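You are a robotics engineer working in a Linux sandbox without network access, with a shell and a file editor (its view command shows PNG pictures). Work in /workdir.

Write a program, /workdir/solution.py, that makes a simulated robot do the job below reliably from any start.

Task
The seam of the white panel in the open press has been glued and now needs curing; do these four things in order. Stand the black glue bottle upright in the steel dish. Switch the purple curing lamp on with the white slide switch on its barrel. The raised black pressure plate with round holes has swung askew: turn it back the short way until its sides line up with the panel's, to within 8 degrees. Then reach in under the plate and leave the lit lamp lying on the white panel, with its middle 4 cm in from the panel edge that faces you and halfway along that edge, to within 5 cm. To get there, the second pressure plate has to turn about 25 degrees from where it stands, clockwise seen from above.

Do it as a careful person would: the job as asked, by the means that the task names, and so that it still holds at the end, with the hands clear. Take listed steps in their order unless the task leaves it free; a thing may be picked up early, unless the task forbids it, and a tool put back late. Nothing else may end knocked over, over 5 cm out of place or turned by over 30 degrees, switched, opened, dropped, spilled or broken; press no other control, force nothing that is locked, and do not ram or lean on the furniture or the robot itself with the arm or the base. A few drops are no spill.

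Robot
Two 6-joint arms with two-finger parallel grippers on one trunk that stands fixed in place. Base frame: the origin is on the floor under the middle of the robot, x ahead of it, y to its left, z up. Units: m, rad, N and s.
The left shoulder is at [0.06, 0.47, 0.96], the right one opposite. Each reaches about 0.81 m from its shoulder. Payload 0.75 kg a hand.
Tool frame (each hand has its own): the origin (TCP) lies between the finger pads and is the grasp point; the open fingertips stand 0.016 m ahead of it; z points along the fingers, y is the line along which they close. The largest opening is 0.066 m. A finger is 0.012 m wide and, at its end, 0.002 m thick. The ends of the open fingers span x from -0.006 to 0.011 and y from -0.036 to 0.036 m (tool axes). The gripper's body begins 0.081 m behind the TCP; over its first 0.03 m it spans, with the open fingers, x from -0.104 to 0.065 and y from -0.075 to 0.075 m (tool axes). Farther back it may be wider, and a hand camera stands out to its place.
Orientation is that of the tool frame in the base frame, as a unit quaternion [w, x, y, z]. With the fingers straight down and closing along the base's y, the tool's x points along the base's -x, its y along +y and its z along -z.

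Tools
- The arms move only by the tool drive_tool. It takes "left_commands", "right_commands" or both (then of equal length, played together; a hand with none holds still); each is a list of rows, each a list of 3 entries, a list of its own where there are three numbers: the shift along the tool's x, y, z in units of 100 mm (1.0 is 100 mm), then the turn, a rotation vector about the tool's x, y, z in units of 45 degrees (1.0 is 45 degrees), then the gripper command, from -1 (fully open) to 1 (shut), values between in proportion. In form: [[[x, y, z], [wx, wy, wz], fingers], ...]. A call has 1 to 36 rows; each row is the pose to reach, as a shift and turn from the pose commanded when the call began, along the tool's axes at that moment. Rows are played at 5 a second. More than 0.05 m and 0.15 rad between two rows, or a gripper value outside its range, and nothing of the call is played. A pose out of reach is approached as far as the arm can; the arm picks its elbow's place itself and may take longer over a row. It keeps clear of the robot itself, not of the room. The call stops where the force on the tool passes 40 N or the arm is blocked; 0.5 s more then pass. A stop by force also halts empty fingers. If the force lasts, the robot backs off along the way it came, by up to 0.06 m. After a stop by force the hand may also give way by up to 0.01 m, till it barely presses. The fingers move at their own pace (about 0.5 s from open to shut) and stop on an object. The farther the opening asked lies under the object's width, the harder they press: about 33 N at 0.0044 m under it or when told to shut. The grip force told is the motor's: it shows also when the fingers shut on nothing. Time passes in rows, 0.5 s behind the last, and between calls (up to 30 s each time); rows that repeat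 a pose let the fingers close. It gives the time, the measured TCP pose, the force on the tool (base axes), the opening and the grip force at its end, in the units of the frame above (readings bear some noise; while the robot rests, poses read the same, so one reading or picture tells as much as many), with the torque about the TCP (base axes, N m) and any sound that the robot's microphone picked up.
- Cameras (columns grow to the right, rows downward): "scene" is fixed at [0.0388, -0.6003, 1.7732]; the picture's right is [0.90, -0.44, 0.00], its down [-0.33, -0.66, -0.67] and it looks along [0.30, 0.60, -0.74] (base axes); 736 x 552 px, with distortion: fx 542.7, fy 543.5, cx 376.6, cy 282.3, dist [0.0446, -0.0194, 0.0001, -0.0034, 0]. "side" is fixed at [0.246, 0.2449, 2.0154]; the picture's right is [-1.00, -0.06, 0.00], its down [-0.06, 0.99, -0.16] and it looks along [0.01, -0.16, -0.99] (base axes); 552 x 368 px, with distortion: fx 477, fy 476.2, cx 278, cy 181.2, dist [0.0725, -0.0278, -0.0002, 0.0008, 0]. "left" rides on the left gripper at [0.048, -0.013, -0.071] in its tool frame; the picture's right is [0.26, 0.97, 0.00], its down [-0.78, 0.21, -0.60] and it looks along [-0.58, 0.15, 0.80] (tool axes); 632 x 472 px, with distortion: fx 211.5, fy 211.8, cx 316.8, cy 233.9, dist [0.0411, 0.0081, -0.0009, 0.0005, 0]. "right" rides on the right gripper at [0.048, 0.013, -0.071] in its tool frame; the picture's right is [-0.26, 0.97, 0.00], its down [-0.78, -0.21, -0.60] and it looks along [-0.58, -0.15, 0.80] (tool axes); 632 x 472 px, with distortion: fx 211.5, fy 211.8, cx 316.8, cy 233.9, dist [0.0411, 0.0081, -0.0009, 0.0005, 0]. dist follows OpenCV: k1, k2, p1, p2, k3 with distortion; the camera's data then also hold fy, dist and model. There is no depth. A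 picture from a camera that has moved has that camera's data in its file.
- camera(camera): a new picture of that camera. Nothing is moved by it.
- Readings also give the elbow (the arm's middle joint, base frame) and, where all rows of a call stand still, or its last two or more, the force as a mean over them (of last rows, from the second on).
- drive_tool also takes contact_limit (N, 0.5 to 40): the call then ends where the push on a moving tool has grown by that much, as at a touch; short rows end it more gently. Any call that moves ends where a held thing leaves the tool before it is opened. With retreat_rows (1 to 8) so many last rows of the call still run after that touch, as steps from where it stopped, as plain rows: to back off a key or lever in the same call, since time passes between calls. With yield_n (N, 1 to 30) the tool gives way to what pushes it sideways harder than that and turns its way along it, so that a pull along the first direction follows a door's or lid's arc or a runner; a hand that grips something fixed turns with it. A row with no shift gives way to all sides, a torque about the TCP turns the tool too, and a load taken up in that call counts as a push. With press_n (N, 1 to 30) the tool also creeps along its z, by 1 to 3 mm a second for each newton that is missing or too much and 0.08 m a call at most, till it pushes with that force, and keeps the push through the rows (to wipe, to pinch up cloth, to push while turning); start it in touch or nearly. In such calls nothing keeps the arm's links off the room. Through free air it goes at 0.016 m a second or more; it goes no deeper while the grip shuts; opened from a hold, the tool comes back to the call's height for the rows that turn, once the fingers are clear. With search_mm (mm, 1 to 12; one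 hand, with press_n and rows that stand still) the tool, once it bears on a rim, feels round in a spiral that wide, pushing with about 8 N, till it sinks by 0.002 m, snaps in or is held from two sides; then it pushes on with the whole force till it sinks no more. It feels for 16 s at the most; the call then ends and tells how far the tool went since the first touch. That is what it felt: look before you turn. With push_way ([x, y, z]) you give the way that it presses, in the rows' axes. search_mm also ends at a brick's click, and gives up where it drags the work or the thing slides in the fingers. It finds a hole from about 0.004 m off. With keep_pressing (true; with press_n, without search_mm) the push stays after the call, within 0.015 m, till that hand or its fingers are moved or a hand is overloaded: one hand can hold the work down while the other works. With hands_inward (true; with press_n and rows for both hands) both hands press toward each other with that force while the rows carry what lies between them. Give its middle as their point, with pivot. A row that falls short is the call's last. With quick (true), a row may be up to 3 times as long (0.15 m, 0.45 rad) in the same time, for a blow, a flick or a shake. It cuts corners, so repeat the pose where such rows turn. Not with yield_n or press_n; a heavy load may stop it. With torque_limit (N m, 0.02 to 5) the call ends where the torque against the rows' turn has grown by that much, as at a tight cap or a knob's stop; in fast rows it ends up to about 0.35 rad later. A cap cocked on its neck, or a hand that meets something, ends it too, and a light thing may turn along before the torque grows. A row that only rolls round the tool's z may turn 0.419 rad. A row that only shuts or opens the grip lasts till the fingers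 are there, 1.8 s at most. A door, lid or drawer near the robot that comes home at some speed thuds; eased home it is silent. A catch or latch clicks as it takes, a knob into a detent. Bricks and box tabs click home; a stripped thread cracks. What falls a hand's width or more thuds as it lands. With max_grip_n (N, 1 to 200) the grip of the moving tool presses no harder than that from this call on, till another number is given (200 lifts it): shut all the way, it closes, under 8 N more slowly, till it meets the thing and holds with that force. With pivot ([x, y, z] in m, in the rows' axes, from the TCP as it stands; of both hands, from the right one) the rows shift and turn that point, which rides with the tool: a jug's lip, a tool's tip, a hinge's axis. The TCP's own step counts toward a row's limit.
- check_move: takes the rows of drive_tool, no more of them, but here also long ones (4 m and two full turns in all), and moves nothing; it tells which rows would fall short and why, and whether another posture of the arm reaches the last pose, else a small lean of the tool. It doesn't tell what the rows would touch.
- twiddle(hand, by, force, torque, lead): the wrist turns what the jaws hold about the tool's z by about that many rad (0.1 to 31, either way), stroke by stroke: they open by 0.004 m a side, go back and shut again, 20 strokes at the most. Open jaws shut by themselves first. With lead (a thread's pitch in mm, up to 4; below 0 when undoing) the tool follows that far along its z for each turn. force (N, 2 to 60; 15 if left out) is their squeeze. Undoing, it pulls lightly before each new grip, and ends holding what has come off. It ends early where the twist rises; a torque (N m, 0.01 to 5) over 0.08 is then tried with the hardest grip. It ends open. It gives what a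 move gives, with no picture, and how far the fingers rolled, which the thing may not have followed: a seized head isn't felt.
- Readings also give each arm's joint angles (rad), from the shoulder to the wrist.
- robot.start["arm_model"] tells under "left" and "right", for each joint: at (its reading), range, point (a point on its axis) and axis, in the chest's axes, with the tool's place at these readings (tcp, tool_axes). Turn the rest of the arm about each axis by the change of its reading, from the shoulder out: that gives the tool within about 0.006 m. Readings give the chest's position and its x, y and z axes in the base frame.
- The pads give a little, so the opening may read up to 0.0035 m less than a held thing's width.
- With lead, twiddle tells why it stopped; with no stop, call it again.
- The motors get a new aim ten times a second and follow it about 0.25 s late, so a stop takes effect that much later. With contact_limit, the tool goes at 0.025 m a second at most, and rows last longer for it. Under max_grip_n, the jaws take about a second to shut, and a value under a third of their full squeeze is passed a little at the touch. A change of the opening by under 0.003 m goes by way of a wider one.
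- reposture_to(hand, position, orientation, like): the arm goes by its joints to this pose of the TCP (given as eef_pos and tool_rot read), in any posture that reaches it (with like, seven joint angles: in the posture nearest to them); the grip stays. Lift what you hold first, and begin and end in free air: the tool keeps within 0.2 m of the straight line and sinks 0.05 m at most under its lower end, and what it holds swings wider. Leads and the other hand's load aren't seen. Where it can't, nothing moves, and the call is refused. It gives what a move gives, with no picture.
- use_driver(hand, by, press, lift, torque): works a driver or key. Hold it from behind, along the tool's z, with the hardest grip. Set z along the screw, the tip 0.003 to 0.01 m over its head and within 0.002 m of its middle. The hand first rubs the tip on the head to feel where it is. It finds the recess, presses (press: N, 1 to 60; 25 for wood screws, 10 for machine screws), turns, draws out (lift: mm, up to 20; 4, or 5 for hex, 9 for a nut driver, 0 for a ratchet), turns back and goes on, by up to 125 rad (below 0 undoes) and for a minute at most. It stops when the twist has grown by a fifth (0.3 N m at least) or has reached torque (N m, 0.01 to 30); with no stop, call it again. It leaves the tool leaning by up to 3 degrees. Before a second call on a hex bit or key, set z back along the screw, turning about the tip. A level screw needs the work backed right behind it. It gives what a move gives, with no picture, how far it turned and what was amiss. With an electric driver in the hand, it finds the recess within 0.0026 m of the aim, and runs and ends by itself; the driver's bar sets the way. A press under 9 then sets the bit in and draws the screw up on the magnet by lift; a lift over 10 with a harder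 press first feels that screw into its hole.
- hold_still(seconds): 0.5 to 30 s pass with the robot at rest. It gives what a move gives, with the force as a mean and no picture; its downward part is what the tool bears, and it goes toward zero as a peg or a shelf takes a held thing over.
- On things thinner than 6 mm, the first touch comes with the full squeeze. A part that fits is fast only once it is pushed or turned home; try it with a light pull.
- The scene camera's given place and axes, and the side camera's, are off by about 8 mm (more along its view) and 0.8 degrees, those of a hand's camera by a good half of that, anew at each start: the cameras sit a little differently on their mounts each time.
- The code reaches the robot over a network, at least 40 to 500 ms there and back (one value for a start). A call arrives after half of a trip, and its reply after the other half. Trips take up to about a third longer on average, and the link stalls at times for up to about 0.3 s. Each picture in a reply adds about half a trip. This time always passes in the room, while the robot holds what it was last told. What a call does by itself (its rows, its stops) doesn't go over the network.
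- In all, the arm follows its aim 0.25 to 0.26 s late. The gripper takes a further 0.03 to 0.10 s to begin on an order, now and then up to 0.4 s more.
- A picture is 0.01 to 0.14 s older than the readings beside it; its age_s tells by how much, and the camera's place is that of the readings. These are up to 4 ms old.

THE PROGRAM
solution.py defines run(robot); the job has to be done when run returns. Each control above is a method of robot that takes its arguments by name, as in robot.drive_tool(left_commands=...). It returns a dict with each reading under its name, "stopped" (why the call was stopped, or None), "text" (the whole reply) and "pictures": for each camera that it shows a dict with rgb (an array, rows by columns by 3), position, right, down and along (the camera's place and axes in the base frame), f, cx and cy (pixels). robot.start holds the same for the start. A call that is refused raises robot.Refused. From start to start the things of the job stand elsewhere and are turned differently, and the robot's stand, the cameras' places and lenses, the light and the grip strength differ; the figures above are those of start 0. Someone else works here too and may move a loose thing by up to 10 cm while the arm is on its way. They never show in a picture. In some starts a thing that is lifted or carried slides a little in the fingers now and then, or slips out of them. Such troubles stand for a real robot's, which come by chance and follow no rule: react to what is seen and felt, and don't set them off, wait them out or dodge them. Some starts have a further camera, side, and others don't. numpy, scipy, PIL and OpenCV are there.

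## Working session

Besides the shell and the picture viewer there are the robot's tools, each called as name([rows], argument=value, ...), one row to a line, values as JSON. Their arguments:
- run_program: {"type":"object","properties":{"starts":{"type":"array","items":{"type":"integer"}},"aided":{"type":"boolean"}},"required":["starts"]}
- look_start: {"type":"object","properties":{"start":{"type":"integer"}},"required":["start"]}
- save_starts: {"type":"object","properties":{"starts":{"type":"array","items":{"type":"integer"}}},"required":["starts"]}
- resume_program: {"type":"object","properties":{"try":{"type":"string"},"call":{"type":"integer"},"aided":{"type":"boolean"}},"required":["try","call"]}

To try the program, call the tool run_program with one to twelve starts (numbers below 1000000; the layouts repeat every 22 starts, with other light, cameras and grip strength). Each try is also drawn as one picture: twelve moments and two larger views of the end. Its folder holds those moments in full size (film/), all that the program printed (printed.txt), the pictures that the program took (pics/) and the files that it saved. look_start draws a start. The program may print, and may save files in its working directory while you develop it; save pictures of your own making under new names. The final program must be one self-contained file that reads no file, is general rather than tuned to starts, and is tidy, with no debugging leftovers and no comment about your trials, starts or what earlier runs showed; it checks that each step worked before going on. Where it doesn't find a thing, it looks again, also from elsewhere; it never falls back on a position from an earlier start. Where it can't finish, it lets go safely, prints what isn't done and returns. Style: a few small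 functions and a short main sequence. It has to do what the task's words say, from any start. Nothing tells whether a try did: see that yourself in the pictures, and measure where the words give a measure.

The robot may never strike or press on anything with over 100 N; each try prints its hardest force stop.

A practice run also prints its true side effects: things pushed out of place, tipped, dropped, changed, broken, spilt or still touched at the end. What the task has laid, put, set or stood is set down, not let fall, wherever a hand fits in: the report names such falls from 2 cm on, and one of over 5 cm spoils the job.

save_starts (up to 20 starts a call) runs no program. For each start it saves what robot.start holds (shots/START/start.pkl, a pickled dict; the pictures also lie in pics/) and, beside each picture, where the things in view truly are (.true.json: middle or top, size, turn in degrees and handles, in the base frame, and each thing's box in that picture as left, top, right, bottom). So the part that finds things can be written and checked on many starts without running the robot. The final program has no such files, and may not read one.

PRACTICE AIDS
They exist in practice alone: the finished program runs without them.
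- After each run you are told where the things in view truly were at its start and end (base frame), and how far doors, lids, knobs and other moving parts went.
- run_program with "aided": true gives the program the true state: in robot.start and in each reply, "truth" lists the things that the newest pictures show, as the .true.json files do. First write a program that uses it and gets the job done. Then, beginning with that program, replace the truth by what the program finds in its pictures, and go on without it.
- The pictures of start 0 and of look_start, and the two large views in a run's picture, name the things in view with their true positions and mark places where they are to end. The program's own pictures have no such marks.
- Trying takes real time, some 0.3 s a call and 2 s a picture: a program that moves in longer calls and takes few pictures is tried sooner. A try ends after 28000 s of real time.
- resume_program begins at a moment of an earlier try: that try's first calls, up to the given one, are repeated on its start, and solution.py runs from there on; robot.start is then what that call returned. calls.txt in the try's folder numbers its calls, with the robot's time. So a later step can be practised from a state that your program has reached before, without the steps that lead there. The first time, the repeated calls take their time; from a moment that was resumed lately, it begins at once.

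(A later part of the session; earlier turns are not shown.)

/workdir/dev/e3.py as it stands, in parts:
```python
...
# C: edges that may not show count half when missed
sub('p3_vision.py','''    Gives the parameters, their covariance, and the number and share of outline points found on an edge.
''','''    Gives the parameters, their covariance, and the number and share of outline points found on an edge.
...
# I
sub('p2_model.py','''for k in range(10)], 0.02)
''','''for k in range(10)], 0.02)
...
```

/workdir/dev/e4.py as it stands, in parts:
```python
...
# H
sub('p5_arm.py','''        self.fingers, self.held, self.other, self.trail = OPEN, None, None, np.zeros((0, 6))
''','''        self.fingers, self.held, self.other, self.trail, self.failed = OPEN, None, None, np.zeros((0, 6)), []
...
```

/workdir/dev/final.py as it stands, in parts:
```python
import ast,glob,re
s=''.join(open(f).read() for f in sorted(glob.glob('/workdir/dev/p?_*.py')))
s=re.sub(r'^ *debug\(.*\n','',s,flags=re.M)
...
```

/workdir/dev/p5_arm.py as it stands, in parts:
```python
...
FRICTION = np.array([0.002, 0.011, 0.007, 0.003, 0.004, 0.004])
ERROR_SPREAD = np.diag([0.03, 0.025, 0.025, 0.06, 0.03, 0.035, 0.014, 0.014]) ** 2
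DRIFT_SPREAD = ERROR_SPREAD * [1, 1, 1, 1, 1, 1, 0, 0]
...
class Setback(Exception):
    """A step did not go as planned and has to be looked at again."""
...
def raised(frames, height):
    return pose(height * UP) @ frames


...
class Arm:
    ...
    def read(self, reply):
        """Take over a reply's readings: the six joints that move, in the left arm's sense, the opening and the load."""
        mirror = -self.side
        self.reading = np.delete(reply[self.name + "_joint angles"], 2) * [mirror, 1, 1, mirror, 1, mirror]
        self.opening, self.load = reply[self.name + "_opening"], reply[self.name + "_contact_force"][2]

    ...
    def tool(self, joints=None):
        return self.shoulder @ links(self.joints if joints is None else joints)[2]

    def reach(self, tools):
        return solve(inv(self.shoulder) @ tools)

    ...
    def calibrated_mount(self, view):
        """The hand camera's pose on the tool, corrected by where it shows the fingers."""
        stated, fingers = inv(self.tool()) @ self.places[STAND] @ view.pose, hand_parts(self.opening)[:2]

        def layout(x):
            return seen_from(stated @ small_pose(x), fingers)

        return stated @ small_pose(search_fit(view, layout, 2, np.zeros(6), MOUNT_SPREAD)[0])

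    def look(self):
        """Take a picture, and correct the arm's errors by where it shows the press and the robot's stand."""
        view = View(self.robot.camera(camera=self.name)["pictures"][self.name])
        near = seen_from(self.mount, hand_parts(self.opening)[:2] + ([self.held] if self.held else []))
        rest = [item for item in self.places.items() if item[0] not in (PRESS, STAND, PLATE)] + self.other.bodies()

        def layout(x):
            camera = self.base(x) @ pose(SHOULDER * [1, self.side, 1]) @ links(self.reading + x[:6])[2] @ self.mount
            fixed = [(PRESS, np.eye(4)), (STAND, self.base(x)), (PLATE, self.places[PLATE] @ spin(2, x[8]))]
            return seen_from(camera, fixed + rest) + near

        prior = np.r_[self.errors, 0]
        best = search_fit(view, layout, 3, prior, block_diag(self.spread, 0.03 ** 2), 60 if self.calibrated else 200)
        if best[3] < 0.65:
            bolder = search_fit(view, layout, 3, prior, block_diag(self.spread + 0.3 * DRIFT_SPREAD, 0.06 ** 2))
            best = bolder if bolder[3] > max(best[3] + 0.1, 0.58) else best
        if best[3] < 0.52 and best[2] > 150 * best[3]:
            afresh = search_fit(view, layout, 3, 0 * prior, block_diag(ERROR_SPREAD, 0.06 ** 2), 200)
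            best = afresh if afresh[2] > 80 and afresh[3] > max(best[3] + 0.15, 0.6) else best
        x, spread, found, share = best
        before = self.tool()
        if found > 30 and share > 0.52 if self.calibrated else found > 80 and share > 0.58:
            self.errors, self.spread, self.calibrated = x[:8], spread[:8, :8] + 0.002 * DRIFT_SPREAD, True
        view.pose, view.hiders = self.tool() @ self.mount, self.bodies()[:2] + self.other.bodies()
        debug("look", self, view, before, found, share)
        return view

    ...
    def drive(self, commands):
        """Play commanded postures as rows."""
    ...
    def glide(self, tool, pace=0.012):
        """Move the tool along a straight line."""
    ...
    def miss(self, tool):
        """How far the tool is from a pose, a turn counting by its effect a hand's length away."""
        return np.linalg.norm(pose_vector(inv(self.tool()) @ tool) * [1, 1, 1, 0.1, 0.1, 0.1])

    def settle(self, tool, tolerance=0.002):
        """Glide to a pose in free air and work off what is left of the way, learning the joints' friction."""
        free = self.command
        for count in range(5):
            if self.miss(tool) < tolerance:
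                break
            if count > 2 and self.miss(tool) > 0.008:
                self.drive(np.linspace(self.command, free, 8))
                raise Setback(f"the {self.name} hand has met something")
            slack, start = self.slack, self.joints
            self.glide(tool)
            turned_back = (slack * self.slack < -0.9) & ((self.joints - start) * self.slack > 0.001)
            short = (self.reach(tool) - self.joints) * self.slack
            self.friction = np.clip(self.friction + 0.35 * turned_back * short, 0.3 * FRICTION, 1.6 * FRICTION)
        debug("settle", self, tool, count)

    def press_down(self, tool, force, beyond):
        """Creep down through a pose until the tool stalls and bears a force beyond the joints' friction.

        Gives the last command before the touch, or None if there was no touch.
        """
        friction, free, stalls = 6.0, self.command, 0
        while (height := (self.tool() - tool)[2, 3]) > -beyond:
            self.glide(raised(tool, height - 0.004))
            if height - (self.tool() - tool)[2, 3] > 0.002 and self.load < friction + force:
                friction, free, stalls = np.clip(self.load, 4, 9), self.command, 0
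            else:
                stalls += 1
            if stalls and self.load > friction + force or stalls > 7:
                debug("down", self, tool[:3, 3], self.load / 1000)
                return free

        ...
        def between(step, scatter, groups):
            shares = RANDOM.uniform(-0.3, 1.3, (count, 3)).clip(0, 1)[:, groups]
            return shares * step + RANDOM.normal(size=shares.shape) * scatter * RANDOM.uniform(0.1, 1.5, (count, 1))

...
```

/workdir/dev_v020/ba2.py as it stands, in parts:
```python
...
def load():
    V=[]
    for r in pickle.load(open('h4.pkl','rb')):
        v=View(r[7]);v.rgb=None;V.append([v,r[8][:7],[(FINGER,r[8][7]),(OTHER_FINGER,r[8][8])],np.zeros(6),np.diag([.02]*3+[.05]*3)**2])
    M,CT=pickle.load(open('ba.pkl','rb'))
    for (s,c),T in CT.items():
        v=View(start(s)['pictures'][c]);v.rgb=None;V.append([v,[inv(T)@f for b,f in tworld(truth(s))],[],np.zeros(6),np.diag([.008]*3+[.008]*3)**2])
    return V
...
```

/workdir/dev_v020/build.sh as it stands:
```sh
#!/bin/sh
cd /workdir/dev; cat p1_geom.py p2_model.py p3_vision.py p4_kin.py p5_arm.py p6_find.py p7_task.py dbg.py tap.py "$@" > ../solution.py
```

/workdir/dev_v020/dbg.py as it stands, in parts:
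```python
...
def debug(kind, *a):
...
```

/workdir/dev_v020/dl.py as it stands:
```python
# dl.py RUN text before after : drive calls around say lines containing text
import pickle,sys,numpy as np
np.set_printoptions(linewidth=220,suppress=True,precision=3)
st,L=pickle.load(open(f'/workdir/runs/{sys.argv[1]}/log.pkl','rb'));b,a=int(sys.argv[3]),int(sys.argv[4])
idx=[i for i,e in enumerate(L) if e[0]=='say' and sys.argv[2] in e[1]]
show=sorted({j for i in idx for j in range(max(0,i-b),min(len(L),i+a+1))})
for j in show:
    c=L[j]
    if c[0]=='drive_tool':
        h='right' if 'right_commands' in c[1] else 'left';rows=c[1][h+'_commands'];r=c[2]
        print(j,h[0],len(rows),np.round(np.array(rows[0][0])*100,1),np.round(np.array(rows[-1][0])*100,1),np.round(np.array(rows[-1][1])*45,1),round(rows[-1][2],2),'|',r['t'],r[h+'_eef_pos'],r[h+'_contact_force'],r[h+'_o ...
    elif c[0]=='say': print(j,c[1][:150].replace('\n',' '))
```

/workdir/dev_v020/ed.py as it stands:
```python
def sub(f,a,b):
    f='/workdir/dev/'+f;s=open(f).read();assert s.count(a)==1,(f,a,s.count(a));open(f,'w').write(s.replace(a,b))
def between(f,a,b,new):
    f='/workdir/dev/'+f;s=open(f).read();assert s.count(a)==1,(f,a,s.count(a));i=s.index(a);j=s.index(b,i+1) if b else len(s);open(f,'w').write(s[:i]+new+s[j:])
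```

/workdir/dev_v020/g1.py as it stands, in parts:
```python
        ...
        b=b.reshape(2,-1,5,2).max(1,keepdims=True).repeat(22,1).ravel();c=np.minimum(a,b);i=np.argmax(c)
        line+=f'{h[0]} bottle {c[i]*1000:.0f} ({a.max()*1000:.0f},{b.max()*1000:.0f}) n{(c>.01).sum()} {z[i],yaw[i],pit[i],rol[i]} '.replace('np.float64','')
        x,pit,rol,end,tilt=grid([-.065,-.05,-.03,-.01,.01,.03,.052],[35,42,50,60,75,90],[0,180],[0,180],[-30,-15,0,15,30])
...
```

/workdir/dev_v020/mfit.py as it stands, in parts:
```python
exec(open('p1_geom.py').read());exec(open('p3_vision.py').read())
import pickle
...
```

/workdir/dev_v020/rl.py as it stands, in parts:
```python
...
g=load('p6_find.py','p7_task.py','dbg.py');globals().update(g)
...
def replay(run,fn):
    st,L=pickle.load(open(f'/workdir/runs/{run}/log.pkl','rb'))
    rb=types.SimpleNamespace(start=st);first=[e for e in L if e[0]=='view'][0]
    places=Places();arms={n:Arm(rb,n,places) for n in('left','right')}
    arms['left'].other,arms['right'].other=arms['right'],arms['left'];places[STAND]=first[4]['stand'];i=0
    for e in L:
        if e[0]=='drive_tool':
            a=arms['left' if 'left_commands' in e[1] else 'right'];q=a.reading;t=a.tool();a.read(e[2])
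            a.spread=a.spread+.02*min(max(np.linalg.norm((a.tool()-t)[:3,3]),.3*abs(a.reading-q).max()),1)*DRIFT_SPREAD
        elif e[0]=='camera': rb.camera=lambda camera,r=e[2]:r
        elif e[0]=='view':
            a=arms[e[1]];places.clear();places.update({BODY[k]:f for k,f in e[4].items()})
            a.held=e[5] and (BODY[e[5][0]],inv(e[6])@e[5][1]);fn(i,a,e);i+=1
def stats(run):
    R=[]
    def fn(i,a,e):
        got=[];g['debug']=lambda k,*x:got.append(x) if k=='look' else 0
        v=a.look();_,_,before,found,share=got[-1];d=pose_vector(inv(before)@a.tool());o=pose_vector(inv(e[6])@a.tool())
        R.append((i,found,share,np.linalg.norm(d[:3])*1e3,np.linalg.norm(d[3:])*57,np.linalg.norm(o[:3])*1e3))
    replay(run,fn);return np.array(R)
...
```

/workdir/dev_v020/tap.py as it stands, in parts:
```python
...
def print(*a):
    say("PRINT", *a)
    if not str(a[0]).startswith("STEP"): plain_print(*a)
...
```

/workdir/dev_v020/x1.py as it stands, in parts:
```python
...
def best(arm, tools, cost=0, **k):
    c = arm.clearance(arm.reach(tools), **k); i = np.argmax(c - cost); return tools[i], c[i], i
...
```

View /workdir/m0.png

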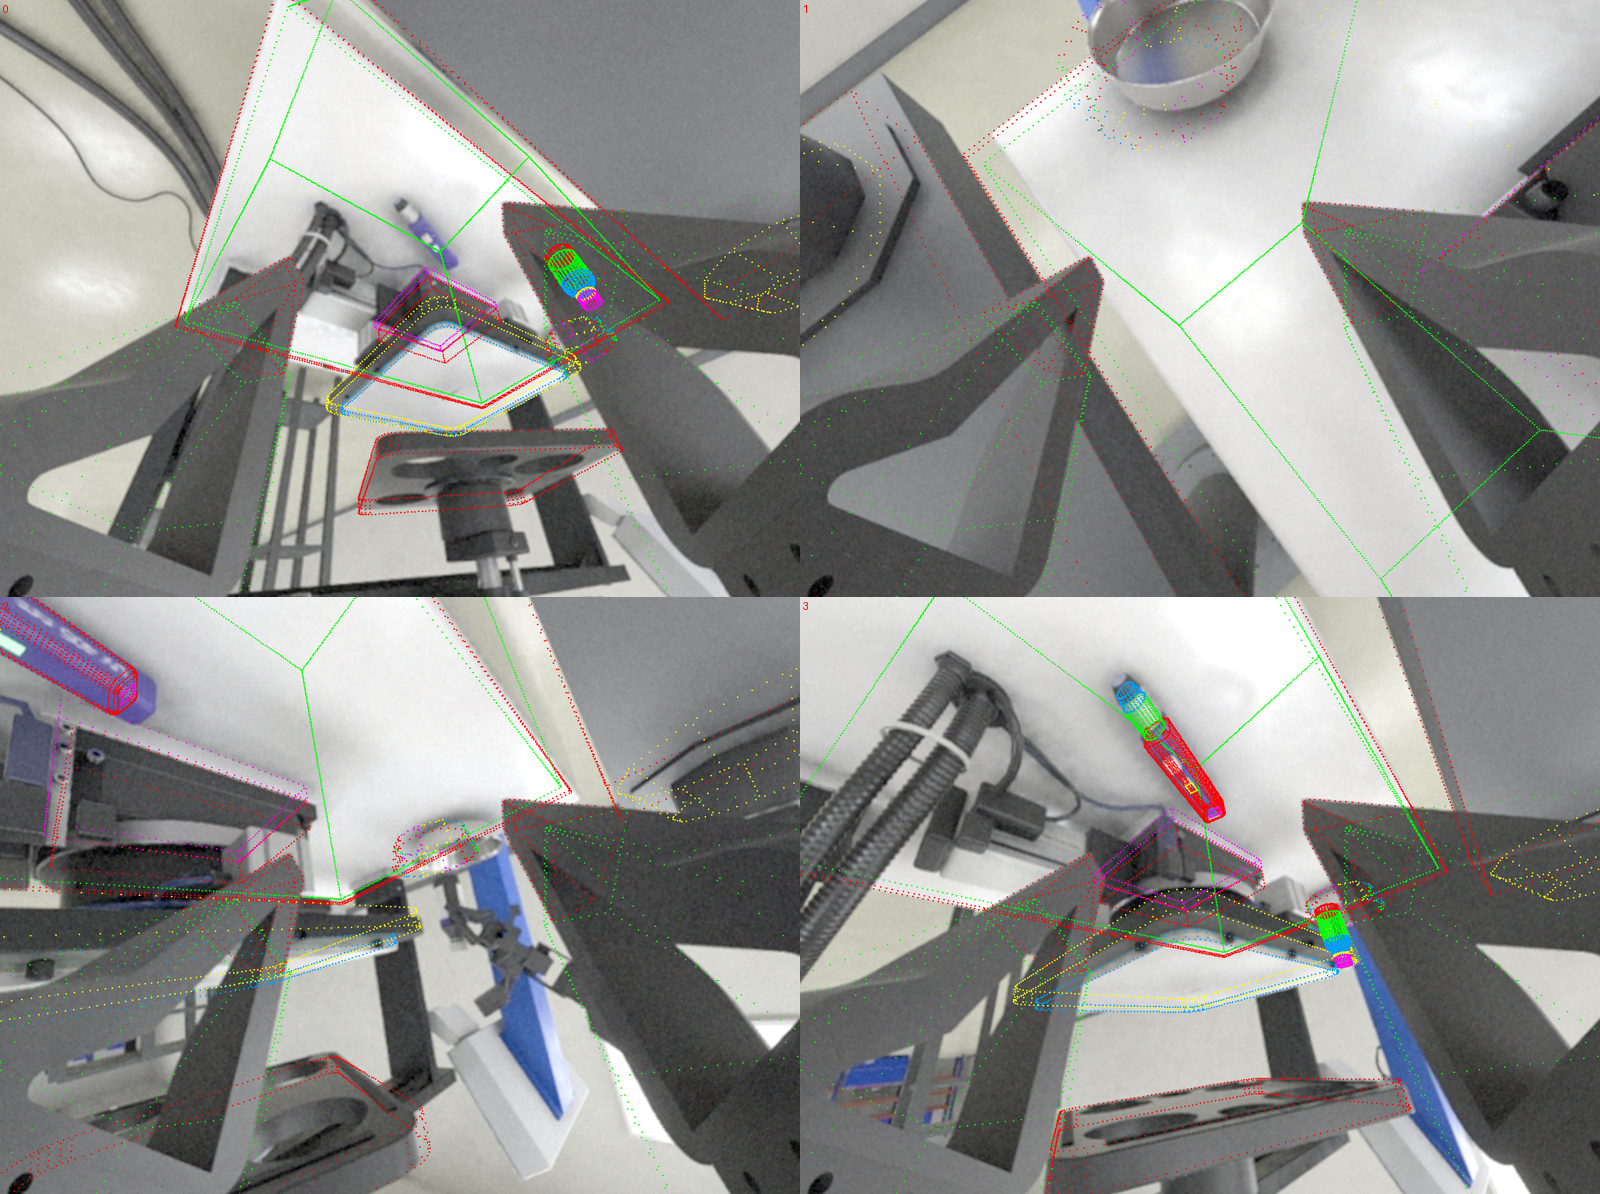

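```bash
cd /workdir/dev && cat > t37.py <<'E'
# every look where a wider search ran and differed: plain and wider results, and the next look of that arm
from rl import *
import glob,os
sf=g['search_fit'];got=[]
def hook(*a):
    r=sf(*a);got.append(r);return r
g['search_fit']=hook
def go(run):
    R=[]
    def fn(i,a,e):
        del got[:];t=a.tool();g['debug']=lambda *x:0
        a.look();d=np.linalg.norm((a.tool()-t)[:3,3])*1e3
        R.append((i,a.name[0],d,[(round(r[2]),round(r[3],2),round(np.linalg.norm((a.tool(a.reading+r[0][:6])-a.tool())[:3,3])*1e3),np.allclose(r[0][:8],a.errors)) for r in got]))
    replay(run,fn)
    for k,r in enumerate(R):
        if len(r[3])>1 and any(x[3] for x in r[3][1:]) and k>1:
            nx=[f'{q[2]:.0f}({q[3][0][0]}/{q[3][0][1]})' for q in R[k+1:] if q[1]==r[1]][:3]
            print(run,r[0],r[1],f'd {r[2]:.0f}',[x[:3] for x in r[3]],'next',*nx,flush=True)
runs=[os.path.basename(d) for p in('01[58]_*','02[012]_*') for d in sorted(glob.glob('/workdir/runs/'+p)) if '020_start31' not in d]
for r in runs[int(sys.argv[1])::2]: go(r)
E
export OMP_NUM_THREADS=1 OPENBLAS_NUM_THREADS=1; time (python t37.py 0 > s1.txt & python t37.py 1 > s2.txt; wait); sort s1.txt s2.txt | sed 's/np.float64//g; s/_start/ /'
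```

```text
015 13 15 r d 8 [(24, (0.57), 7), (39, (0.87), 0)] next 5(160/0.78) 3(132/0.72) 1(215/0.78)
015 13 22 r d 3 [(38, (0.6), 2), (59, (0.94), 0)] next 8(30/0.58) 0(32/0.91) 5(108/0.78)
015 13 23 r d 8 [(30, (0.58), 7), (49, (0.99), 0)] next 0(32/0.91) 5(108/0.78) 6(80/0.96)
015 13 27 r d 3 [(21, (0.48), 3), (41, (0.95), 0)] next 2(108/0.7) 1(84/0.68) 1(86/0.69)
015 13 31 r d 6 [(42, (0.39), 6), (88, (0.85), 0)] next 3(263/0.83)
015 14 13 l d 10 [(108, (0.61), 6), (144, (0.91), 0)] next 7(293/0.8) 2(223/0.88)
015 14 21 r d 5 [(13, (0.36), 5), (31, (0.89), 0)] next 0(29/0.88) 1(106/0.87) 3(83/0.99)
015 14 9 l d 6 [(34, (0.42), 5), (59, (0.73), 0)] next 10(108/0.61) 7(293/0.8) 2(223/0.88)
015 17 19 l d 1 [(47, (0.54), 1), (62, (0.72), 0)] next 1(42/0.8) 3(45/0.87) 1(39/0.85)
015 17 25 r d 5 [(57, (0.57), 2), (73, (0.74), 0)] next 0(26/0.95) 5(89/0.66) 1(81/0.86)
015 18 11 l d 6 [(5, (0.09), 6), (33, (0.65), 0)] next 0(0/0.0) 11(72/0.6) 2(154/0.81)
015 18 13 l d 0 [(0, 0.0, 0), (0, 0.0, 0)] next 11(72/0.6) 2(154/0.81) 3(255/0.66)
015 18 14 l d 11 [(72, (0.6), 13), (101, (0.8), 0)] next 2(154/0.81) 3(255/0.66) 4(304/0.89)
015 18 7 l d 8 [(27, (0.43), 8), (44, (0.64), 0)] next 0(1/0.02) 6(5/0.09) 0(0/0.0)
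015 18 9 r d 6 [(76, (0.54), 5), (99, (0.67), 0)] next 7(167/0.76) 2(209/0.89) 0(25/0.67)
018 22 13 l d 5 [(49, (0.6), 4), (60, (0.71), 0)] next 3(136/0.81) 2(299/0.68) 4(235/0.87)
018 22 3 l d 6 [(111, (0.54), 3), (136, (0.65), 0)] next 1(114/0.83) 2(32/0.78) 0(25/0.38)
018 23 14 l d 2 [(43, (0.64), 2), (57, (0.88), 0)] next 4(147/0.89) 2(295/0.68) 4(215/0.82)
018 23 20 r d 3 [(52, (0.64), 1), (63, (0.76), 0)] next 0(23/0.48) 0(21/0.53) 0(19/0.48)
018 23 6 l d 4 [(116, (0.65), 4), (134, (0.76), 0)] next 2(91/0.77) 1(68/0.86) 0(45/0.66)
018 24 22 r d 2 [(36, (0.47), 2), (45, (0.59), 0)] next 0(21/0.66) 5(102/0.6) 3(66/0.66)
018 24 24 r d 5 [(102, (0.6), 5), (129, (0.75), 0)] next 3(66/0.66) 0(28/0.88) 0(9/0.29)
018 24 31 r d 3 [(45, (0.5), 3), (71, (0.74), 0)] next 0(20/0.95) 3(115/0.87) 2(162/0.86)
018 24 5 l d 5 [(148, (0.58), 4), (186, (0.71), 0)] next 2(74/0.74) 0(107/0.7) 0(145/0.69)
018 25 10 l d 7 [(42, (0.43), 6), (63, (0.68), 0)] next 2(172/0.66) 9(122/0.72) 0(36/0.66)
018 28 9 r d 7 [(42, (0.52), 5), (54, (0.67), 0)] next 6(88/0.88) 1(73/0.81) 3(161/0.8)
018 30 12 r d 3 [(79, (0.58), 2), (99, (0.73), 0)] next 2(89/0.76) 4(112/0.8) 4(40/0.58)
018 30 15 r d 4 [(40, (0.58), 5), (55, (0.77), 0)] next 3(55/0.62) 0(26/0.54) 2(40/0.64)
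018 30 16 r d 3 [(55, (0.62), 2), (63, (0.76), 0)] next 0(26/0.54) 2(40/0.64) 2(32/0.55)
018 30 19 r d 2 [(32, (0.55), 1), (39, (0.7), 0)] next 0(30/0.63) 3(77/0.54) 5(56/0.63)
018 30 21 r d 3 [(77, (0.54), 6), (104, (0.7), 0)] next 5(56/0.63) 0(48/0.83) 0(46/0.81)
018 30 22 r d 5 [(56, (0.63), 2), (66, (0.74), 0)] next 0(48/0.83) 0(46/0.81) 3(183/0.84)
018 30 29 r d 3 [(53, (0.64), 2), (61, (0.76), 0)] next 1(47/0.75) 5(56/0.75) 1(159/0.87)
018 30 6 l d 3 [(51, (0.56), 1), (60, (0.69), 0)] next 2(52/0.59) 1(33/0.81) 1(101/0.88)
018 30 8 r d 13 [(73, (0.49), 7), (102, (0.7), 0)] next 3(197/0.88) 3(79/0.58) 2(89/0.76)
018 33 15 r d 2 [(39, (0.59), 2), (50, (0.76), 0)] next 2(176/0.77) 1(45/0.62) 1(60/0.72)
018 38 21 r d 7 [(43, (0.6), 5), (55, (0.83), 0)] next 1(43/0.79) 2(39/0.74) 2(88/0.78)
018 38 26 r d 1 [(33, (0.47), 1), (44, (0.63), 0)] next 0(41/0.6) 3(244/0.8) 3(85/0.58)
018 39 18 r d 4 [(91, (0.63), 4), (122, (0.86), 0)] next 2(68/0.78) 0(13/0.49) 3(133/0.7)
020 27 14 r d 2 [(26, (0.47), 2), (38, (0.74), 0)] next 0(24/0.81) 0(24/0.61) 0(22/0.6)
020 29 49 l d 6 [(206, (0.64), 6), (238, (0.76), 0)] next
020 32 29 r d 1 [(43, (0.55), 0), (56, (0.69), 0)] next 3(99/0.54) 1(75/0.58) 1(65/0.55)
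020 34 25 r d 2 [(26, (0.6), 2), (38, (0.88), 0)] next 3(96/0.72) 3(97/0.93) 0(94/0.95)
020 35 3 l d 8 [(164, (0.55), 5), (204, (0.73), 0)] next 6(192/0.67) 4(149/0.65) 1(131/0.87)
020 35 46 r d 7 [(23, (0.49), 7), (41, (0.85), 0)] next 3(53/0.73) 1(44/0.71) 9(41/0.55)
020 35 49 r d 9 [(41, (0.55), 6), (59, (0.87), 0)] next 4(30/0.59) 5(45/0.75) 10(154/0.7)
020 35 5 l d 4 [(149, (0.65), 3), (175, (0.76), 0)] next 1(131/0.87) 1(125/0.84) 2(152/0.83)
020 35 50 r d 4 [(30, (0.59), 4), (46, (0.88), 0)] next 5(45/0.75) 10(154/0.7) 6(93/0.51)
020 35 53 r d 6 [(93, (0.51), 6), (144, (0.8), 0)] next 9(64/0.4) 5(263/0.79) 1(327/0.73)
020 35 54 r d 9 [(64, (0.4), 8), (69, (0.42), 7), (124, (0.8), 0)] next 5(263/0.79) 1(327/0.73) 11(154/0.61)
020 35 57 r d 11 [(154, (0.61), 9), (174, (0.72), 0)] next 2(125/0.7) 10(302/0.83) 5(185/0.73)
020 35 62 r d 5 [(38, (0.39), 3), (59, (0.59), 0)] next 9(26/0.48) 0(5/0.43) 0(0/0.0)
020 35 63 r d 9 [(26, (0.48), 9), (58, (0.9), 0)] next 0(5/0.43) 0(0/0.0) 6(25/0.55)
020 35 66 r d 6 [(25, (0.55), 5), (39, (0.9), 0)] next 0(21/0.95) 0(22/0.95) 8(100/0.7)
020 35 70 r d 5 [(39, (0.63), 3), (58, (0.9), 0)] next 5(49/0.61) 0(18/0.4) 3(58/0.73)
020 35 74 r d 8 [(44, (0.54), 8), (66, (0.87), 0)] next 0(69/0.86) 4(208/0.74)
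020 36 24 r d 5 [(23, (0.56), 5), (34, (0.9), 0)] next 0(25/0.77) 0(98/0.82) 3(102/0.99)
020 42 2 l d 6 [(117, (0.52), 5), (152, (0.67), 0)] next 5(63/0.69) 2(111/0.92) 0(39/0.7)
020 46 2 l d 10 [(114, (0.41), 8), (210, (0.71), 0)] next 1(78/0.6) 3(170/0.76) 1(164/0.58)
020 46 20 r d 3 [(60, (0.47), 2), (91, (0.72), 0)] next 2(35/0.76) 3(66/0.53) 0(11/0.45)
020 46 33 r d 5 [(41, (0.37), 3), (97, (0.91), 0)] next 1(85/0.83) 1(255/0.82)
021 29 23 r d 2 [(46, (0.59), 2), (58, (0.72), 0)] next 0(32/0.57) 1(48/0.79) 0(48/0.81)
021 31 43 r d 7 [(32, (0.58), 8), (48, (0.82), 0)] next 1(33/0.72) 5(91/0.85) 1(173/0.91)
021 32 2 l d 3 [(152, (0.64), 2), (175, (0.74), 0)] next 4(132/0.71) 2(65/0.76) 0(21/1.0)
021 35 11 r d 6 [(63, (0.62), 3), (75, (0.72), 0)] next 4(167/0.82) 3(78/0.78) 6(62/0.89)
021 35 20 r d 10 [(99, (0.62), 6), (131, (0.83), 0)] next 7(119/0.67) 6(282/0.74) 4(200/0.75)
021 35 3 l d 9 [(162, (0.59), 3), (205, (0.73), 0)] next 4(78/0.51) 4(148/0.68) 1(75/0.6)
021 35 35 r d 3 [(3, (0.08), 3), (37, (1.0), 0)] next 5(87/0.71) 9(43/0.48) 1(62/0.77)
021 35 37 r d 9 [(43, (0.48), 8), (75, (0.93), 0)] next 1(62/0.77) 5(223/0.8)
021 35 4 l d 4 [(78, (0.51), 4), (109, (0.68), 0)] next 4(148/0.68) 1(75/0.6) 2(101/0.82)
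021 42 21 r d 1 [(38, (0.58), 1), (44, (0.68), 0)] next 0(26/0.65) 0(51/0.57) 1(44/0.96)
022 40 11 l d 5 [(52, (0.45), 3), (80, (0.7), 0)] next 4(142/0.83) 1(332/0.78) 1(238/0.87)
022 40 14 r d 3 [(27, (0.55), 3), (39, (0.79), 0)] next 0(24/0.69) 4(202/0.83) 3(87/0.74)
022 40 21 r d 7 [(59, (0.56), 5), (80, (0.83), 0)] next 1(56/0.81) 1(108/0.71) 4(108/0.88)
022 40 4 l d 5 [(104, (0.54), 5), (140, (0.77), 0)] next 6(84/0.79) 0(65/0.92) 0(15/0.79)
022 41 6 l d 4 [(51, (0.55), 3), (66, (0.74), 0)] next 1(47/0.96) 0(39/1.0) 2(51/0.63)
022 43 11 l d 3 [(55, (0.52), 2), (98, (0.94), 0)] next 2(138/0.84) 5(310/0.69) 1(203/0.77)
022 43 14 r d 3 [(24, (0.48), 2), (32, (0.65), 0)] next 3(34/0.61) 2(220/0.9) 1(133/0.69)
022 43 7 l d 6 [(51, (0.59), 7), (77, (0.9), 0)] next 4(54/1.0) 1(35/1.0) 3(55/0.52)
022 45 2 l d 5 [(56, (0.5), 2), (89, (0.76), 0)] next 10(226/0.69) 5(28/0.43) 0(12/0.51)
022 45 4 l d 5 [(28, (0.43), 5), (37, (0.58), 0)] next 0(12/0.51) 1(67/0.72) 0(27/0.89)
022 47 10 l d 8 [(32, (0.33), 7), (70, (0.75), 0)] next 2(189/0.8) 9(100/0.6) 4(39/0.64)
022 47 12 l d 9 [(100, (0.6), 5), (154, (0.93), 0)] next 4(39/0.64) 0(43/0.85) 4(110/0.69)
022 47 13 l d 4 [(39, (0.64), 3), (47, (0.84), 0)] next 0(43/0.85) 4(110/0.69) 5(327/0.76)
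022 47 19 r d 5 [(105, (0.58), 4), (157, (0.9), 0)] next 0(25/0.78) 0(6/0.69) 0(28/0.71)
022 48 14 r d 0 [(0, 0.0, 0), (0, 0.0, 0)] next 0(19/0.52) 0(17/0.45) 2(79/0.78)
022 48 32 r d 7 [(91, (0.61), 4), (124, (0.85), 0)] next 4(90/0.89) 1(94/0.99) 0(43/0.81)
022 49 10 r d 38 [(74, (0.48), 6), (57, (0.36), 4), (82, (0.76), 0)] next 29(78/0.37) 32(63/0.5) 33(95/0.36)
022 49 13 r d 29 [(78, (0.37), 34), (124, (0.7), 0)] next 32(63/0.5) 33(95/0.36) 3(69/0.87)
022 49 14 r d 32 [(63, (0.5), 27), (88, (0.78), 0)] next 33(95/0.36) 3(69/0.87) 4(33/0.62)
022 49 16 l d 11 [(101, (0.52), 8), (153, (0.79), 0)] next 26(47/0.26) 8(332/0.8) 5(212/0.86)
022 49 17 r d 33 [(95, (0.36), 4), (78, (0.31), 6), (203, (0.85), 0)] next 3(69/0.87) 4(33/0.62) 0(7/0.78)
022 49 19 r d 4 [(33, (0.62), 3), (41, (0.8), 0)] next 0(7/0.78) 0(23/0.69) 0(23/0.76)
022 49 30 l d 26 [(47, (0.26), 26), (50, (0.27), 36), (125, (0.87), 0)] next 8(332/0.8) 5(212/0.86) 1(210/0.75)
022 49 9 r d 8 [(127, (0.57), 5), (142, (0.68), 0)] next 38(74/0.48) 29(78/0.37) 32(63/0.5)
022 50 34 r d 2 [(47, (0.6), 2), (60, (0.77), 0)] next 0(49/0.61) 2(37/0.64) 1(103/0.73)
022 50 36 r d 2 [(37, (0.64), 2), (46, (0.8), 0)] next 1(103/0.73) 3(78/0.86) 1(70/0.77)
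022 52 13 r d 3 [(72, (0.6), 2), (94, (0.76), 0)] next 1(98/0.84) 3(211/0.89) 2(47/0.78)
022 52 31 r d 5 [(115, (0.57), 4), (174, (0.86), 0)] next 3(93/0.95) 0(71/0.9) 1(226/0.81)
022 52 6 l d 4 [(57, (0.6), 3), (71, (0.72), 0)] next 2(55/0.69) 2(24/0.65) 3(94/0.79)
022 52 9 l d 2 [(24, (0.65), 2), (33, (0.87), 0)] next 3(94/0.79) 8(148/0.88) 6(338/0.81)
022 53 17 r d 6 [(40, (0.63), 6), (52, (0.85), 0)] next 0(18/0.6) 5(91/0.83) 2(88/0.84)
022 53 6 l d 3 [(58, (0.62), 2), (64, (0.72), 0)] next 1(79/0.85) 1(37/0.74) 0(6/0.67)
real	2m59.260s
user	5m27.124s
sys	0m7.379s
```

```bash
cd /workdir/dev && cat > t34.py <<'E'
import pickle,glob,numpy as np
F=[]
for d in sorted(glob.glob('/workdir/runs/01[158]_*')+glob.glob('/workdir/runs/02[012]_*')):
    st,L=pickle.load(open(d+'/log.pkl','rb'));prev=[]
    for i,e in enumerate(L):
        if e[0]=='drive_tool':
            h='left' if 'left_commands' in e[1] else 'right';prev.append((np.array(e[2][h+'_eef_pos']),e[2][h+'_contact_force'][2],e[2][h+'_opening']))
        elif e[0]=='say' and e[1].startswith('settle'):
            n=int(e[1].split()[1]);nx=[x[1].split()[0] for x in L[i+1:i+8] if x[0]=='say'][:1]
            if n: F.append(([round(f) for _,f,_ in prev[-n:]],[round(np.linalg.norm(p-prev[-1][0])*1e3) for p,_,_ in prev[-n:-1]],round(prev[-1][0][2],3),prev[-1][2],float(e[1].split()[2]),nx,d[14:]))
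print(len(F),np.percentile([max(x[0]) for x in F],[50,90,95,99]))
for x in sorted(F,key=lambda x:-max(x[0]))[:22]: print(*x)
E
python t34.py
```

```text
535 [4. 6. 7. 8.]
[13, 13, 19, 20] [1, 0, 0] 0.817 0.049 1.8 ['STOPPED'] 022_start48
[11, 3, -6, 7] [3, 3, 4] 0.817 0.0476 1.9 ['grip'] 022_start41
[10] [] 0.82 0.0479 0.9 ['grip'] 022_start48
[8] [] 0.832 0.0476 1.9 ['settle'] 011_start10
[8, 2] [1] 0.861 0.0 1.1 ['down'] 011_start9
[8] [] 0.835 0.0481 2.5 ['settle'] 020_start32
[-6, -5, 2, 8] [2, 1, 2] 0.822 0.0476 1.6 ['grip'] 022_start48
[8] [] 0.856 0.0 1.2 ['down'] 022_start50
[7] [] 0.819 0.0476 1.5 ['grip'] 011_start10
[6, 7, 7, 5] [2, 1, 1] 0.817 0.0494 1.1 ['grip'] 011_start11
[7, 4] [2] 0.858 0.0 1.1 [] 011_start11
[7] [] 0.838 0.0475 2.5 ['settle'] 011_start11
[5, 7] [4] 0.822 0.048 1.5 ['grip'] 011_start12
[7, 1, 0] [4, 4] 0.861 0.0 1.2 ['down'] 011_start7
[7] [] 0.816 0.0479 1.7 ['grip'] 011_start8
[7] [] 0.903 0.066 1.2 ['settle'] 015_start15
[7] [] 0.82 0.0481 1.3 ['grip'] 015_start16
[7] [] 0.86 0.0 1.7 ['down'] 015_start16
[7] [] 0.822 0.0478 1.2 ['grip'] 015_start16
[7] [] 0.857 0.0661 0.7 ['grip'] 015_start18
[7] [] 0.821 0.048 1.7 ['grip'] 018_start23
[7] [] 0.834 0.048 2.2 ['settle'] 018_start24
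```

```bash
cd /workdir/dev && cat > e5.py <<'E'
from ed import *
between('p5_arm.py','    def settle(','    def press_down(','''    def settle(self, tool, tolerance=0.002):
        """Glide to a pose and work off what is left of the way, learning the joints' friction; ease off at a touch."""
        free = self.command
        for count in range(5):
            if self.miss(tool) < tolerance:
                break
            slack, start = self.slack, self.joints
            self.glide(tool)
            resting = self.load > 10.5
            if (resting or count > 1) and self.miss(tool) > 0.008:
                self.drive(np.linspace(self.command, free, 8))
                raise Setback(f"the {self.name} hand has met something")
            if resting:
                self.glide(raised(self.tool(), 0.0015))
                break
            turned_back = (slack * self.slack < -0.9) & ((self.joints - start) * self.slack > 0.001)
            short = (self.reach(tool) - self.joints) * self.slack
            self.friction = np.clip(self.friction + 0.35 * turned_back * short, 0.3 * FRICTION, 1.6 * FRICTION)
        debug("settle", self, tool, count)

''')
sub('p5_arm.py','afresh[2] > 80 and afresh[3] > max(best[3] + 0.15, 0.6) else','afresh[2] > max(1.5 * best[2], 100) and afresh[3] > 0.65 else')
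E
python e5.py; export OMP_NUM_THREADS=1 OPENBLAS_NUM_THREADS=1; python rl.py 022_start49 020_start31; python dl.py 022_start48 "slipped from" 12 22 | grep -v "^[0-9]*     " | cut -c1-150;  python dl.py 022_start50 "thing left" 8 22 | grep -v "^[0-9]*     " | cut -c1-150
```

```text
022_start49 1:277/79/11/8 9:142/68/8/4 10:74/48/0/38 13:130/68/3/14 14:81/50/0/37 17:157/65/4/7 18:43/53/2/8 19:14/26/0/11 20:6/100/0/10 21:16/52/0/8 22:16/56/0/7 23:81/60/4/8 24:60/51/0/5 25:72/52/5/5 26:144/75/7/1 27:117/77/9/6 28:91/66/6/3 30:125/87/26/0 35:67/72/9/4
020_start31 0:143/70/44/0 3:59/57/3/0 10:243/71/42/42 11:132/76/6/29 12:99/75/2/43 13:180/82/1/32 14:135/77/2/36 15:118/78/1/42 22:240/71/1/44 23:119/78/1/39 24:90/78/3/49 25:192/89/2/44 26:130/81/1/43 27:106/83/1/41 34:238/68/1/34 35:105/79/1/15 36:133/67/2/19 37:186/87/1/23 38:178/76/1/45 39:200/86/1/29 46:253/73/2/35 47:95/71/1/14 48:136/66/2/28 49:174/85/1/24 50:165/80/2/23 51:198/82/1/20 58:243/70/2/20 59:100/82/1/15 60:153/78/1/9 61:189/90/1/13 62:188/77/1/13 71:96/79/1/14 73:193/91/1/11 74:196/82/1/13 75:145/87/2/5 83:110/74/1/12 84:139/77/1/7 85:191/90/2/11 86:184/83/2/7 87:185/96/3/11 94:248/74/1/5 95:103/76/1/5 96:144/75/2/7 97:192/90/1/8 98:180/77/2/11 99:147/85/2/6 106:241/71/2/6 107:110/75/1/7 109:192/91/1/6 111:184/96/2/6
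159 share pct [0.57 0.71 0.79 0.86] rejected 0 median d 1.38
447 look 27 r [-0.234 -0.108  0.823] [-83.  44.  -1.] d 0.6 0.3 38 0.81
448 hand [83.0, 78.0] [0.6, -1.1, -1.0, -0.0, -1.0, -0.4]
452 route 0.02 5
453 r 4 [-6.4 -1.9 -3.7] [-23.5  -4.2 -24.6] [-4.3 -0.1 -4.5] 1.0 | 325.3 [0.2725, -0.1212, 0.8587] [6.8, 13.4, -7.7] 0.0255 [ 1.199  0.813  1.199 -0.
454 r 4 [-6.2 -1.  -7.3] [-34.2  -6.5 -37.5] [-6.1  0.4 -5.7] 1.0 | 326.8 [0.2691, -0.118, 0.9111] [7.2, 19.4, -5.5] 0.0 [ 1.239  0.693  1.23  -0.454 
457 look 28 r [-0.24  -0.1    0.912] [-69.  45.  -0.] d 0.5 0.4 77 0.85
458 PRINT Setback: the thing has slipped from its grip.
459 r 3 [-0.  0.  0.] [-0.  0.  0.] [0. 0. 0.] 1.0 | 328.0 [0.2688, -0.1184, 0.9117] [-0.5, -3.4, -1.3] 0.0 [ 1.239  0.691  1.23  -0.454  1.894  2.45 
460 STOPPED t: 328.0 left_eef_pos: [0.257, 0.3612, 1.1555] left_tool_rot: [0.068, 0.223, 0.972, -0.025] left_contact_force: [-2.5, -1.0, -3.5] left_me
461 r 4 [-0.  0.  0.] [-0.  0.  0.] [ 0. -0.  0.] -0.45 | 329.7 [0.2689, -0.1184, 0.9117] [-1.0, -4.7, -1.0] 0.0476 [ 1.239  0.691  1.23  -0.454  1.89
462 r 4 [-0.  0.  0.] [-0.  0.  0.] [ 0. -0.  0.] -1.0 | 331.3 [0.269, -0.1183, 0.9118] [-1.5, -2.2, -0.7] 0.0656 [ 1.239  0.693  1.23  -0.454  1.894 
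463 r 4 [ -1.6  -3.7 -14. ] [  7.5 -24.  -55.8] [-6.4  5.4 -5.7] -1.0 | 332.9 [0.2337, -0.085, 0.9343] [-0.4, 1.0, -7.8] 0.0656 [ 1.34   0.661  1.169 
466 look 29 r [-0.277 -0.068  0.936] [-60.  50.  -0.] d 0.5 0.2 99 0.9
468   seen lamp [-0.222 -0.144  0.801] -90.8 1.0
472 roll 0 0 0.95
473 plan right 33 [-0.222 -0.172  0.822] [ 89.  62. 180.] to [-0.23 -0.15  0.8 ] -80
474 r 4 [ 0. -0.  0.] [ 0. -0.  0.] [ 0.  0. -0.] -0.45 | 337.1 [0.2331, -0.0842, 0.937] [1.8, 6.5, -4.5] 0.0476 [ 1.34   0.656  1.168 -0.44   1.901  
475 route 0.029 4
476 r 19 [-0.3  1.   8.8] [-35.3 -14.7  45.8] [ 0.3 61.8 29.4] -0.45 | 341.8 [0.2455, -0.1394, 0.9318] [7.6, 12.4, -0.6] 0.0476 [ 0.951 -0.026  2.098 
479 look 30 r [-0.261 -0.123  0.938] [ 83.  66. 171.] d 2.9 1.2 143 0.93
109 roll 0 -9 nan
110 route 0.029 4
111 l 4 [ 7.2  1.7 -4.3] [ 14.    6.7 -32.6] [-4.2  1.7  1.3] 1.0 | 83.3 [0.4324, 0.0762, 0.8737] [13.1, -11.4, -3.6] 0.0444 [ 0.642  0.466  1.813  1.
112 l 4 [-4.7  3.7 -6.2] [-21.7  17.9 -33.4] [-4.6 -3.2 -3.2] 1.0 | 84.7 [0.4458, 0.0905, 0.9104] [14.7, -10.1, -8.7] 0.0442 [ 0.614  0.377  1.848  1.
113 l 4 [-6.7  5.3 -9.6] [-29.1  24.9 -52.5] [-6.8 -4.6 -4.2] 1.0 | 86.1 [0.4602, 0.1215, 0.9702] [16.4, -9.8, -4.7] 0.0453 [ 0.565  0.22   1.913  1.4
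114 l 1 [ 15.8   0.2 -12.3] [ 15.8   0.2 -12.3] [-0.7  1.4 -1.4] 1.0 | 87.3 [0.4523, 0.1355, 0.9675] [-6.4, 6.1, 1.9] 0.0 [ 0.553  0.182  1.976  1.429
115 STOPPED t: 87.3 left_eef_pos: [0.4523, 0.1355, 0.9675] left_tool_rot: [0.411, 0.447, 0.76, -0.232] left_contact_force: [-6.4, 6.1, 1.9] left_momen
116 PRINT Setback: the left arm was stopped: stopped in row 1 (left hand): the held thing left the tool; the commanded pose is now the measured one.
117 l 3 [-0. -0.  0.] [-0. -0.  0.] [ 0. -0.  0.] 1.0 | 88.6 [0.4521, 0.1355, 0.9671] [-8.7, 6.6, -0.9] 0.0 [ 0.553  0.183  1.974  1.417  0.407 -1.712
120 look 8 l [-0.055  0.24   0.966] [-61.  34.   4.] d 1.1 0.2 134 0.8
121 l 4 [-0. -0.  0.] [-0. -0.  0.] [ 0. -0.  0.] -1.0 | 90.8 [0.4523, 0.1354, 0.9672] [-9.0, 4.5, -1.3] 0.066 [ 0.553  0.183  1.972  1.41   0.407 -1.
122 route 0.029 3
123 l 11 [ 0.9 -0.8 -7.6] [ 33.2   6.4 -51.3] [-0.4 14.6 -4.2] -1.0 | 93.8 [0.4274, 0.1926, 0.956] [0.8, -1.1, -9.9] 0.066 [ 0.494  0.082  1.998  0.71
126 look 9 l [-0.078  0.298  0.955] [-61.  50.  -1.] d 0.9 0.1 199 0.8
128   seen lamp [-0.169 -0.011  0.8  ] 35.7 1.0
131   seen bottle [-0.032  0.222  0.803] 0.0 1.0
133 roll 0 0 nan
134 route 0.029 4
135 l 13 [ 10.3 -10.3 -12.9] [ 116.3   -8.9 -149.3] [-1.   0.4  0.2] -1.0 | 97.9 [0.3247, 0.3437, 1.0025] [14.2, -2.8, 2.1] 0.066 [ 0.07  -0.478  2.39
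138 look 10 l [-0.181  0.45   1.001] [-60.  50.   1.] d 0.3 0.1 196 0.72
```

```bash
cd /workdir/dev && cat > t38.py <<'E'
# variants of the look policy: how well each look is predicted by the ones before
import sys,mock
V=sys.argv[1];part=int(sys.argv[2])
src=open('p5_arm.py').read()
a='if best[3] < 0.52 and best[2] > 150 * best[3]:';b='afresh[2] > max(1.5 * best[2], 100) and afresh[3] > 0.65';c='if best[3] < 0.65:'
assert a in src and b in src and c in src
rep={'A':[],
 'B':[(a,'if best[3] < 0.72 and best[2] > 150 * best[3]:'),(b,'afresh[2] > max(best[2] + 35, 100) and afresh[3] > max(best[3] + 0.1, 0.65)'),(c,'if best[3] < 0.72:')],
 'C':[(a,'if best[3] < 0.72 and best[2] > 150 * best[3]:'),(b,'afresh[2] > max(best[2] + 35, 100) and afresh[3] > max(best[3] + 0.1, 0.65)'),(c,'if best[3] < 0.72:'),('0.002 * DRIFT_SPREAD','0.006 * DRIFT_SPREAD')],
 'D':[(a,'if best[3] < 0.72 and best[2] > 150 * best[3]:'),(b,'afresh[2] > max(best[2] + 35, 100) and afresh[3] > max(best[3] + 0.1, 0.65)'),(c,'if best[3] < 0.72:'),('0.002 * DRIFT_SPREAD','0.002 * ERROR_SPREAD')],
 }[V]
for x,y in rep: src=src.replace(x,y)
def load(*files):
    g={};exec(''.join(src if f=='p5_arm.py' else open('/workdir/dev/'+f).read() for f in ('p1_geom.py','p2_model.py','p3_vision.py','p4_kin.py','p5_arm.py')+files),g);return g
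mock.load=load
from rl import *
import glob,os
runs=[os.path.basename(d) for p in('018_*','02[012]_*') for d in sorted(glob.glob('/workdir/runs/'+p)) if '020_start31' not in d]
pickle.dump({r:stats(r) for r in runs[part::2]},open(f'lp{V}{part}.pkl','wb'))
E
cat > t39.py <<'E'
import pickle,sys,numpy as np
for V in sys.argv[1:]:
    D={**pickle.load(open(f'lp{V}0.pkl','rb')),**pickle.load(open(f'lp{V}1.pkl','rb'))}
    A=np.vstack([R[2:] for R in D.values()]);rich=A[:,1]>60
    print(V,len(A),'found',round(A[:,1].sum()),'share',np.percentile(A[rich,2],[2,10,25,50]).round(2),'rejected',((A[:,3]==0)&(A[:,1]>30)).sum(),'d',np.percentile(A[rich,3],[50,90,98]).round(1),'>12:',[(k[2:].replace('start',''),int(r[0]),round(r[3])) for k,R in D.items() for r in R[2:] if r[3]>12])
E
export OMP_NUM_THREADS=1 OPENBLAS_NUM_THREADS=1; for V in A B; do python t38.py $V 0 & python t38.py $V 1; wait; done; python t39.py A B
```

```text
A 1371 found 154419 share [0.58 0.68 0.74 0.81] rejected 1 d [1.6 4.9 9.5] >12: [('8_26', 11, 15), ('8_30', 8, 13), ('8_38', 14, 19), ('0_46', 9, 12), ('2_44', 8, 13), ('2_49', 30, 26)]
B 1371 found 156430 share [0.6  0.7  0.76 0.82] rejected 0 d [1.6 5.  9.6] >12: [('8_26', 11, 15), ('8_30', 8, 13), ('8_38', 14, 19), ('0_46', 9, 12), ('2_44', 8, 13), ('2_44', 15, 16), ('2_49', 30, 26)]
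```

```bash
cd /workdir/dev && export OMP_NUM_THREADS=1 OPENBLAS_NUM_THREADS=1; for V in C D; do python t38.py $V 0 & python t38.py $V 1; wait; done; python t39.py C D
```

```text
C 1371 found 156951 share [0.59 0.7  0.76 0.82] rejected 0 d [1.8 5.  9.6] >12: [('8_26', 11, 19), ('8_38', 14, 19), ('0_46', 9, 12), ('2_44', 8, 13), ('2_44', 15, 17), ('2_49', 30, 27), ('8_28', 9, 12), ('8_28', 17, 17), ('8_39', 8, 21)]
D 1371 found 157214 share [0.61 0.7  0.76 0.82] rejected 1 d [1.7 5.  9.7] >12: [('8_26', 11, 18), ('8_38', 14, 19), ('0_35', 37, 13), ('0_46', 9, 12), ('2_44', 8, 13), ('2_44', 15, 15), ('2_49', 30, 19), ('8_28', 9, 12), ('8_28', 17, 14), ('8_39', 8, 21), ('2_48', 8, 12)]
```

```bash
cd /workdir/dev && python - <<'E'
import pickle
for run,lo,hi in (('022_start44',6,22),('022_start49',8,33),('018_start38',12,20),('018_start26',9,16)):
  for V in 'AB':
    D={**pickle.load(open(f'lp{V}0.pkl','rb')),**pickle.load(open(f'lp{V}1.pkl','rb'))}
    print(run[4:],V,' '.join(f'{r[0]:.0f}:{r[1]:.0f}/{r[2]*100:.0f}/{r[3]:.0f}' for r in D[run][lo:hi]))
E
grep "^look" ../runs/022_start44/say.txt | sed -n 13,18p
```

```text
start44 A 6:169/82/1 7:101/95/1 8:112/81/13 9:86/88/1 10:145/68/2 11:194/83/4 12:117/87/2 13:103/81/1 14:106/82/1 15:143/88/3 16:317/74/3 17:212/88/3 18:71/76/1 19:21/71/0 20:8/58/0 21:14/51/0
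start44 B 6:169/82/1 7:101/95/1 8:112/81/13 9:86/88/1 10:164/78/4 11:194/83/4 12:117/87/2 13:103/81/1 14:106/82/1 15:146/89/16 16:347/81/4 17:212/88/3 18:71/76/1 19:21/71/0 20:8/58/0 21:14/51/0
start49 A 8:93/88/1 9:142/68/8 10:74/48/0 11:102/92/1 12:61/80/2 13:130/68/3 14:81/50/0 15:43/84/2 16:153/79/11 17:157/65/4 18:43/53/2 19:14/26/0 20:6/100/0 21:16/52/0 22:16/56/0 23:81/60/4 24:60/51/0 25:72/52/5 26:144/75/7 27:117/77/9 28:91/66/6 29:90/71/1 30:125/87/26 31:332/80/8 32:212/86/5
start49 B 8:93/88/1 9:178/84/7 10:115/74/6 11:102/92/1 12:61/80/2 13:146/79/3 14:111/70/3 15:43/84/2 16:153/79/11 17:197/82/4 18:65/83/3 19:41/79/5 20:7/78/0 21:22/68/0 22:22/74/0 23:120/87/5 24:108/92/3 25:122/92/0 26:152/82/7 27:112/73/2 28:123/91/2 29:118/91/1 30:125/87/26 31:332/80/8 32:212/86/5
start38 A 12:169/79/1 13:138/89/1 14:72/53/19 15:75/80/1 16:207/84/0 17:150/67/2 18:39/90/2 19:24/58/0
start38 B 12:169/79/1 13:138/89/1 14:72/53/19 15:75/80/1 16:207/84/0 17:175/79/6 18:30/73/5 19:0/0/0
start26 A 9:154/78/1 10:158/84/1 11:66/74/15 12:79/84/4 13:212/80/3 14:129/80/1 15:246/82/1
start26 B 9:150/71/1 10:136/73/1 11:66/74/15 12:79/84/4 13:212/80/3 14:125/79/1 15:245/81/3
look 12 r [-0.203 -0.2    0.905] [ 22.  56. -97.] d 1.9 0.3 116 0.85
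look 13 r [-0.197 -0.137  0.881] [  28.   50. -121.] d 0.7 0.1 102 0.81
look 14 r [-0.21  -0.131  0.878] [  28.   49. -120.] d 0.9 0.2 103 0.81
look 15 l [-2.150e-01  1.000e-03  1.093e+00] [16.  9.  3.] d 3.4 1.0 143 0.88
look 16 l [-0.169  0.131  1.214] [ -80.   34. -179.] d 3.4 1.2 321 0.73
look 17 r [-0.241 -0.232  1.012] [58. 66. -2.] d 3.2 0.6 212 0.89
```

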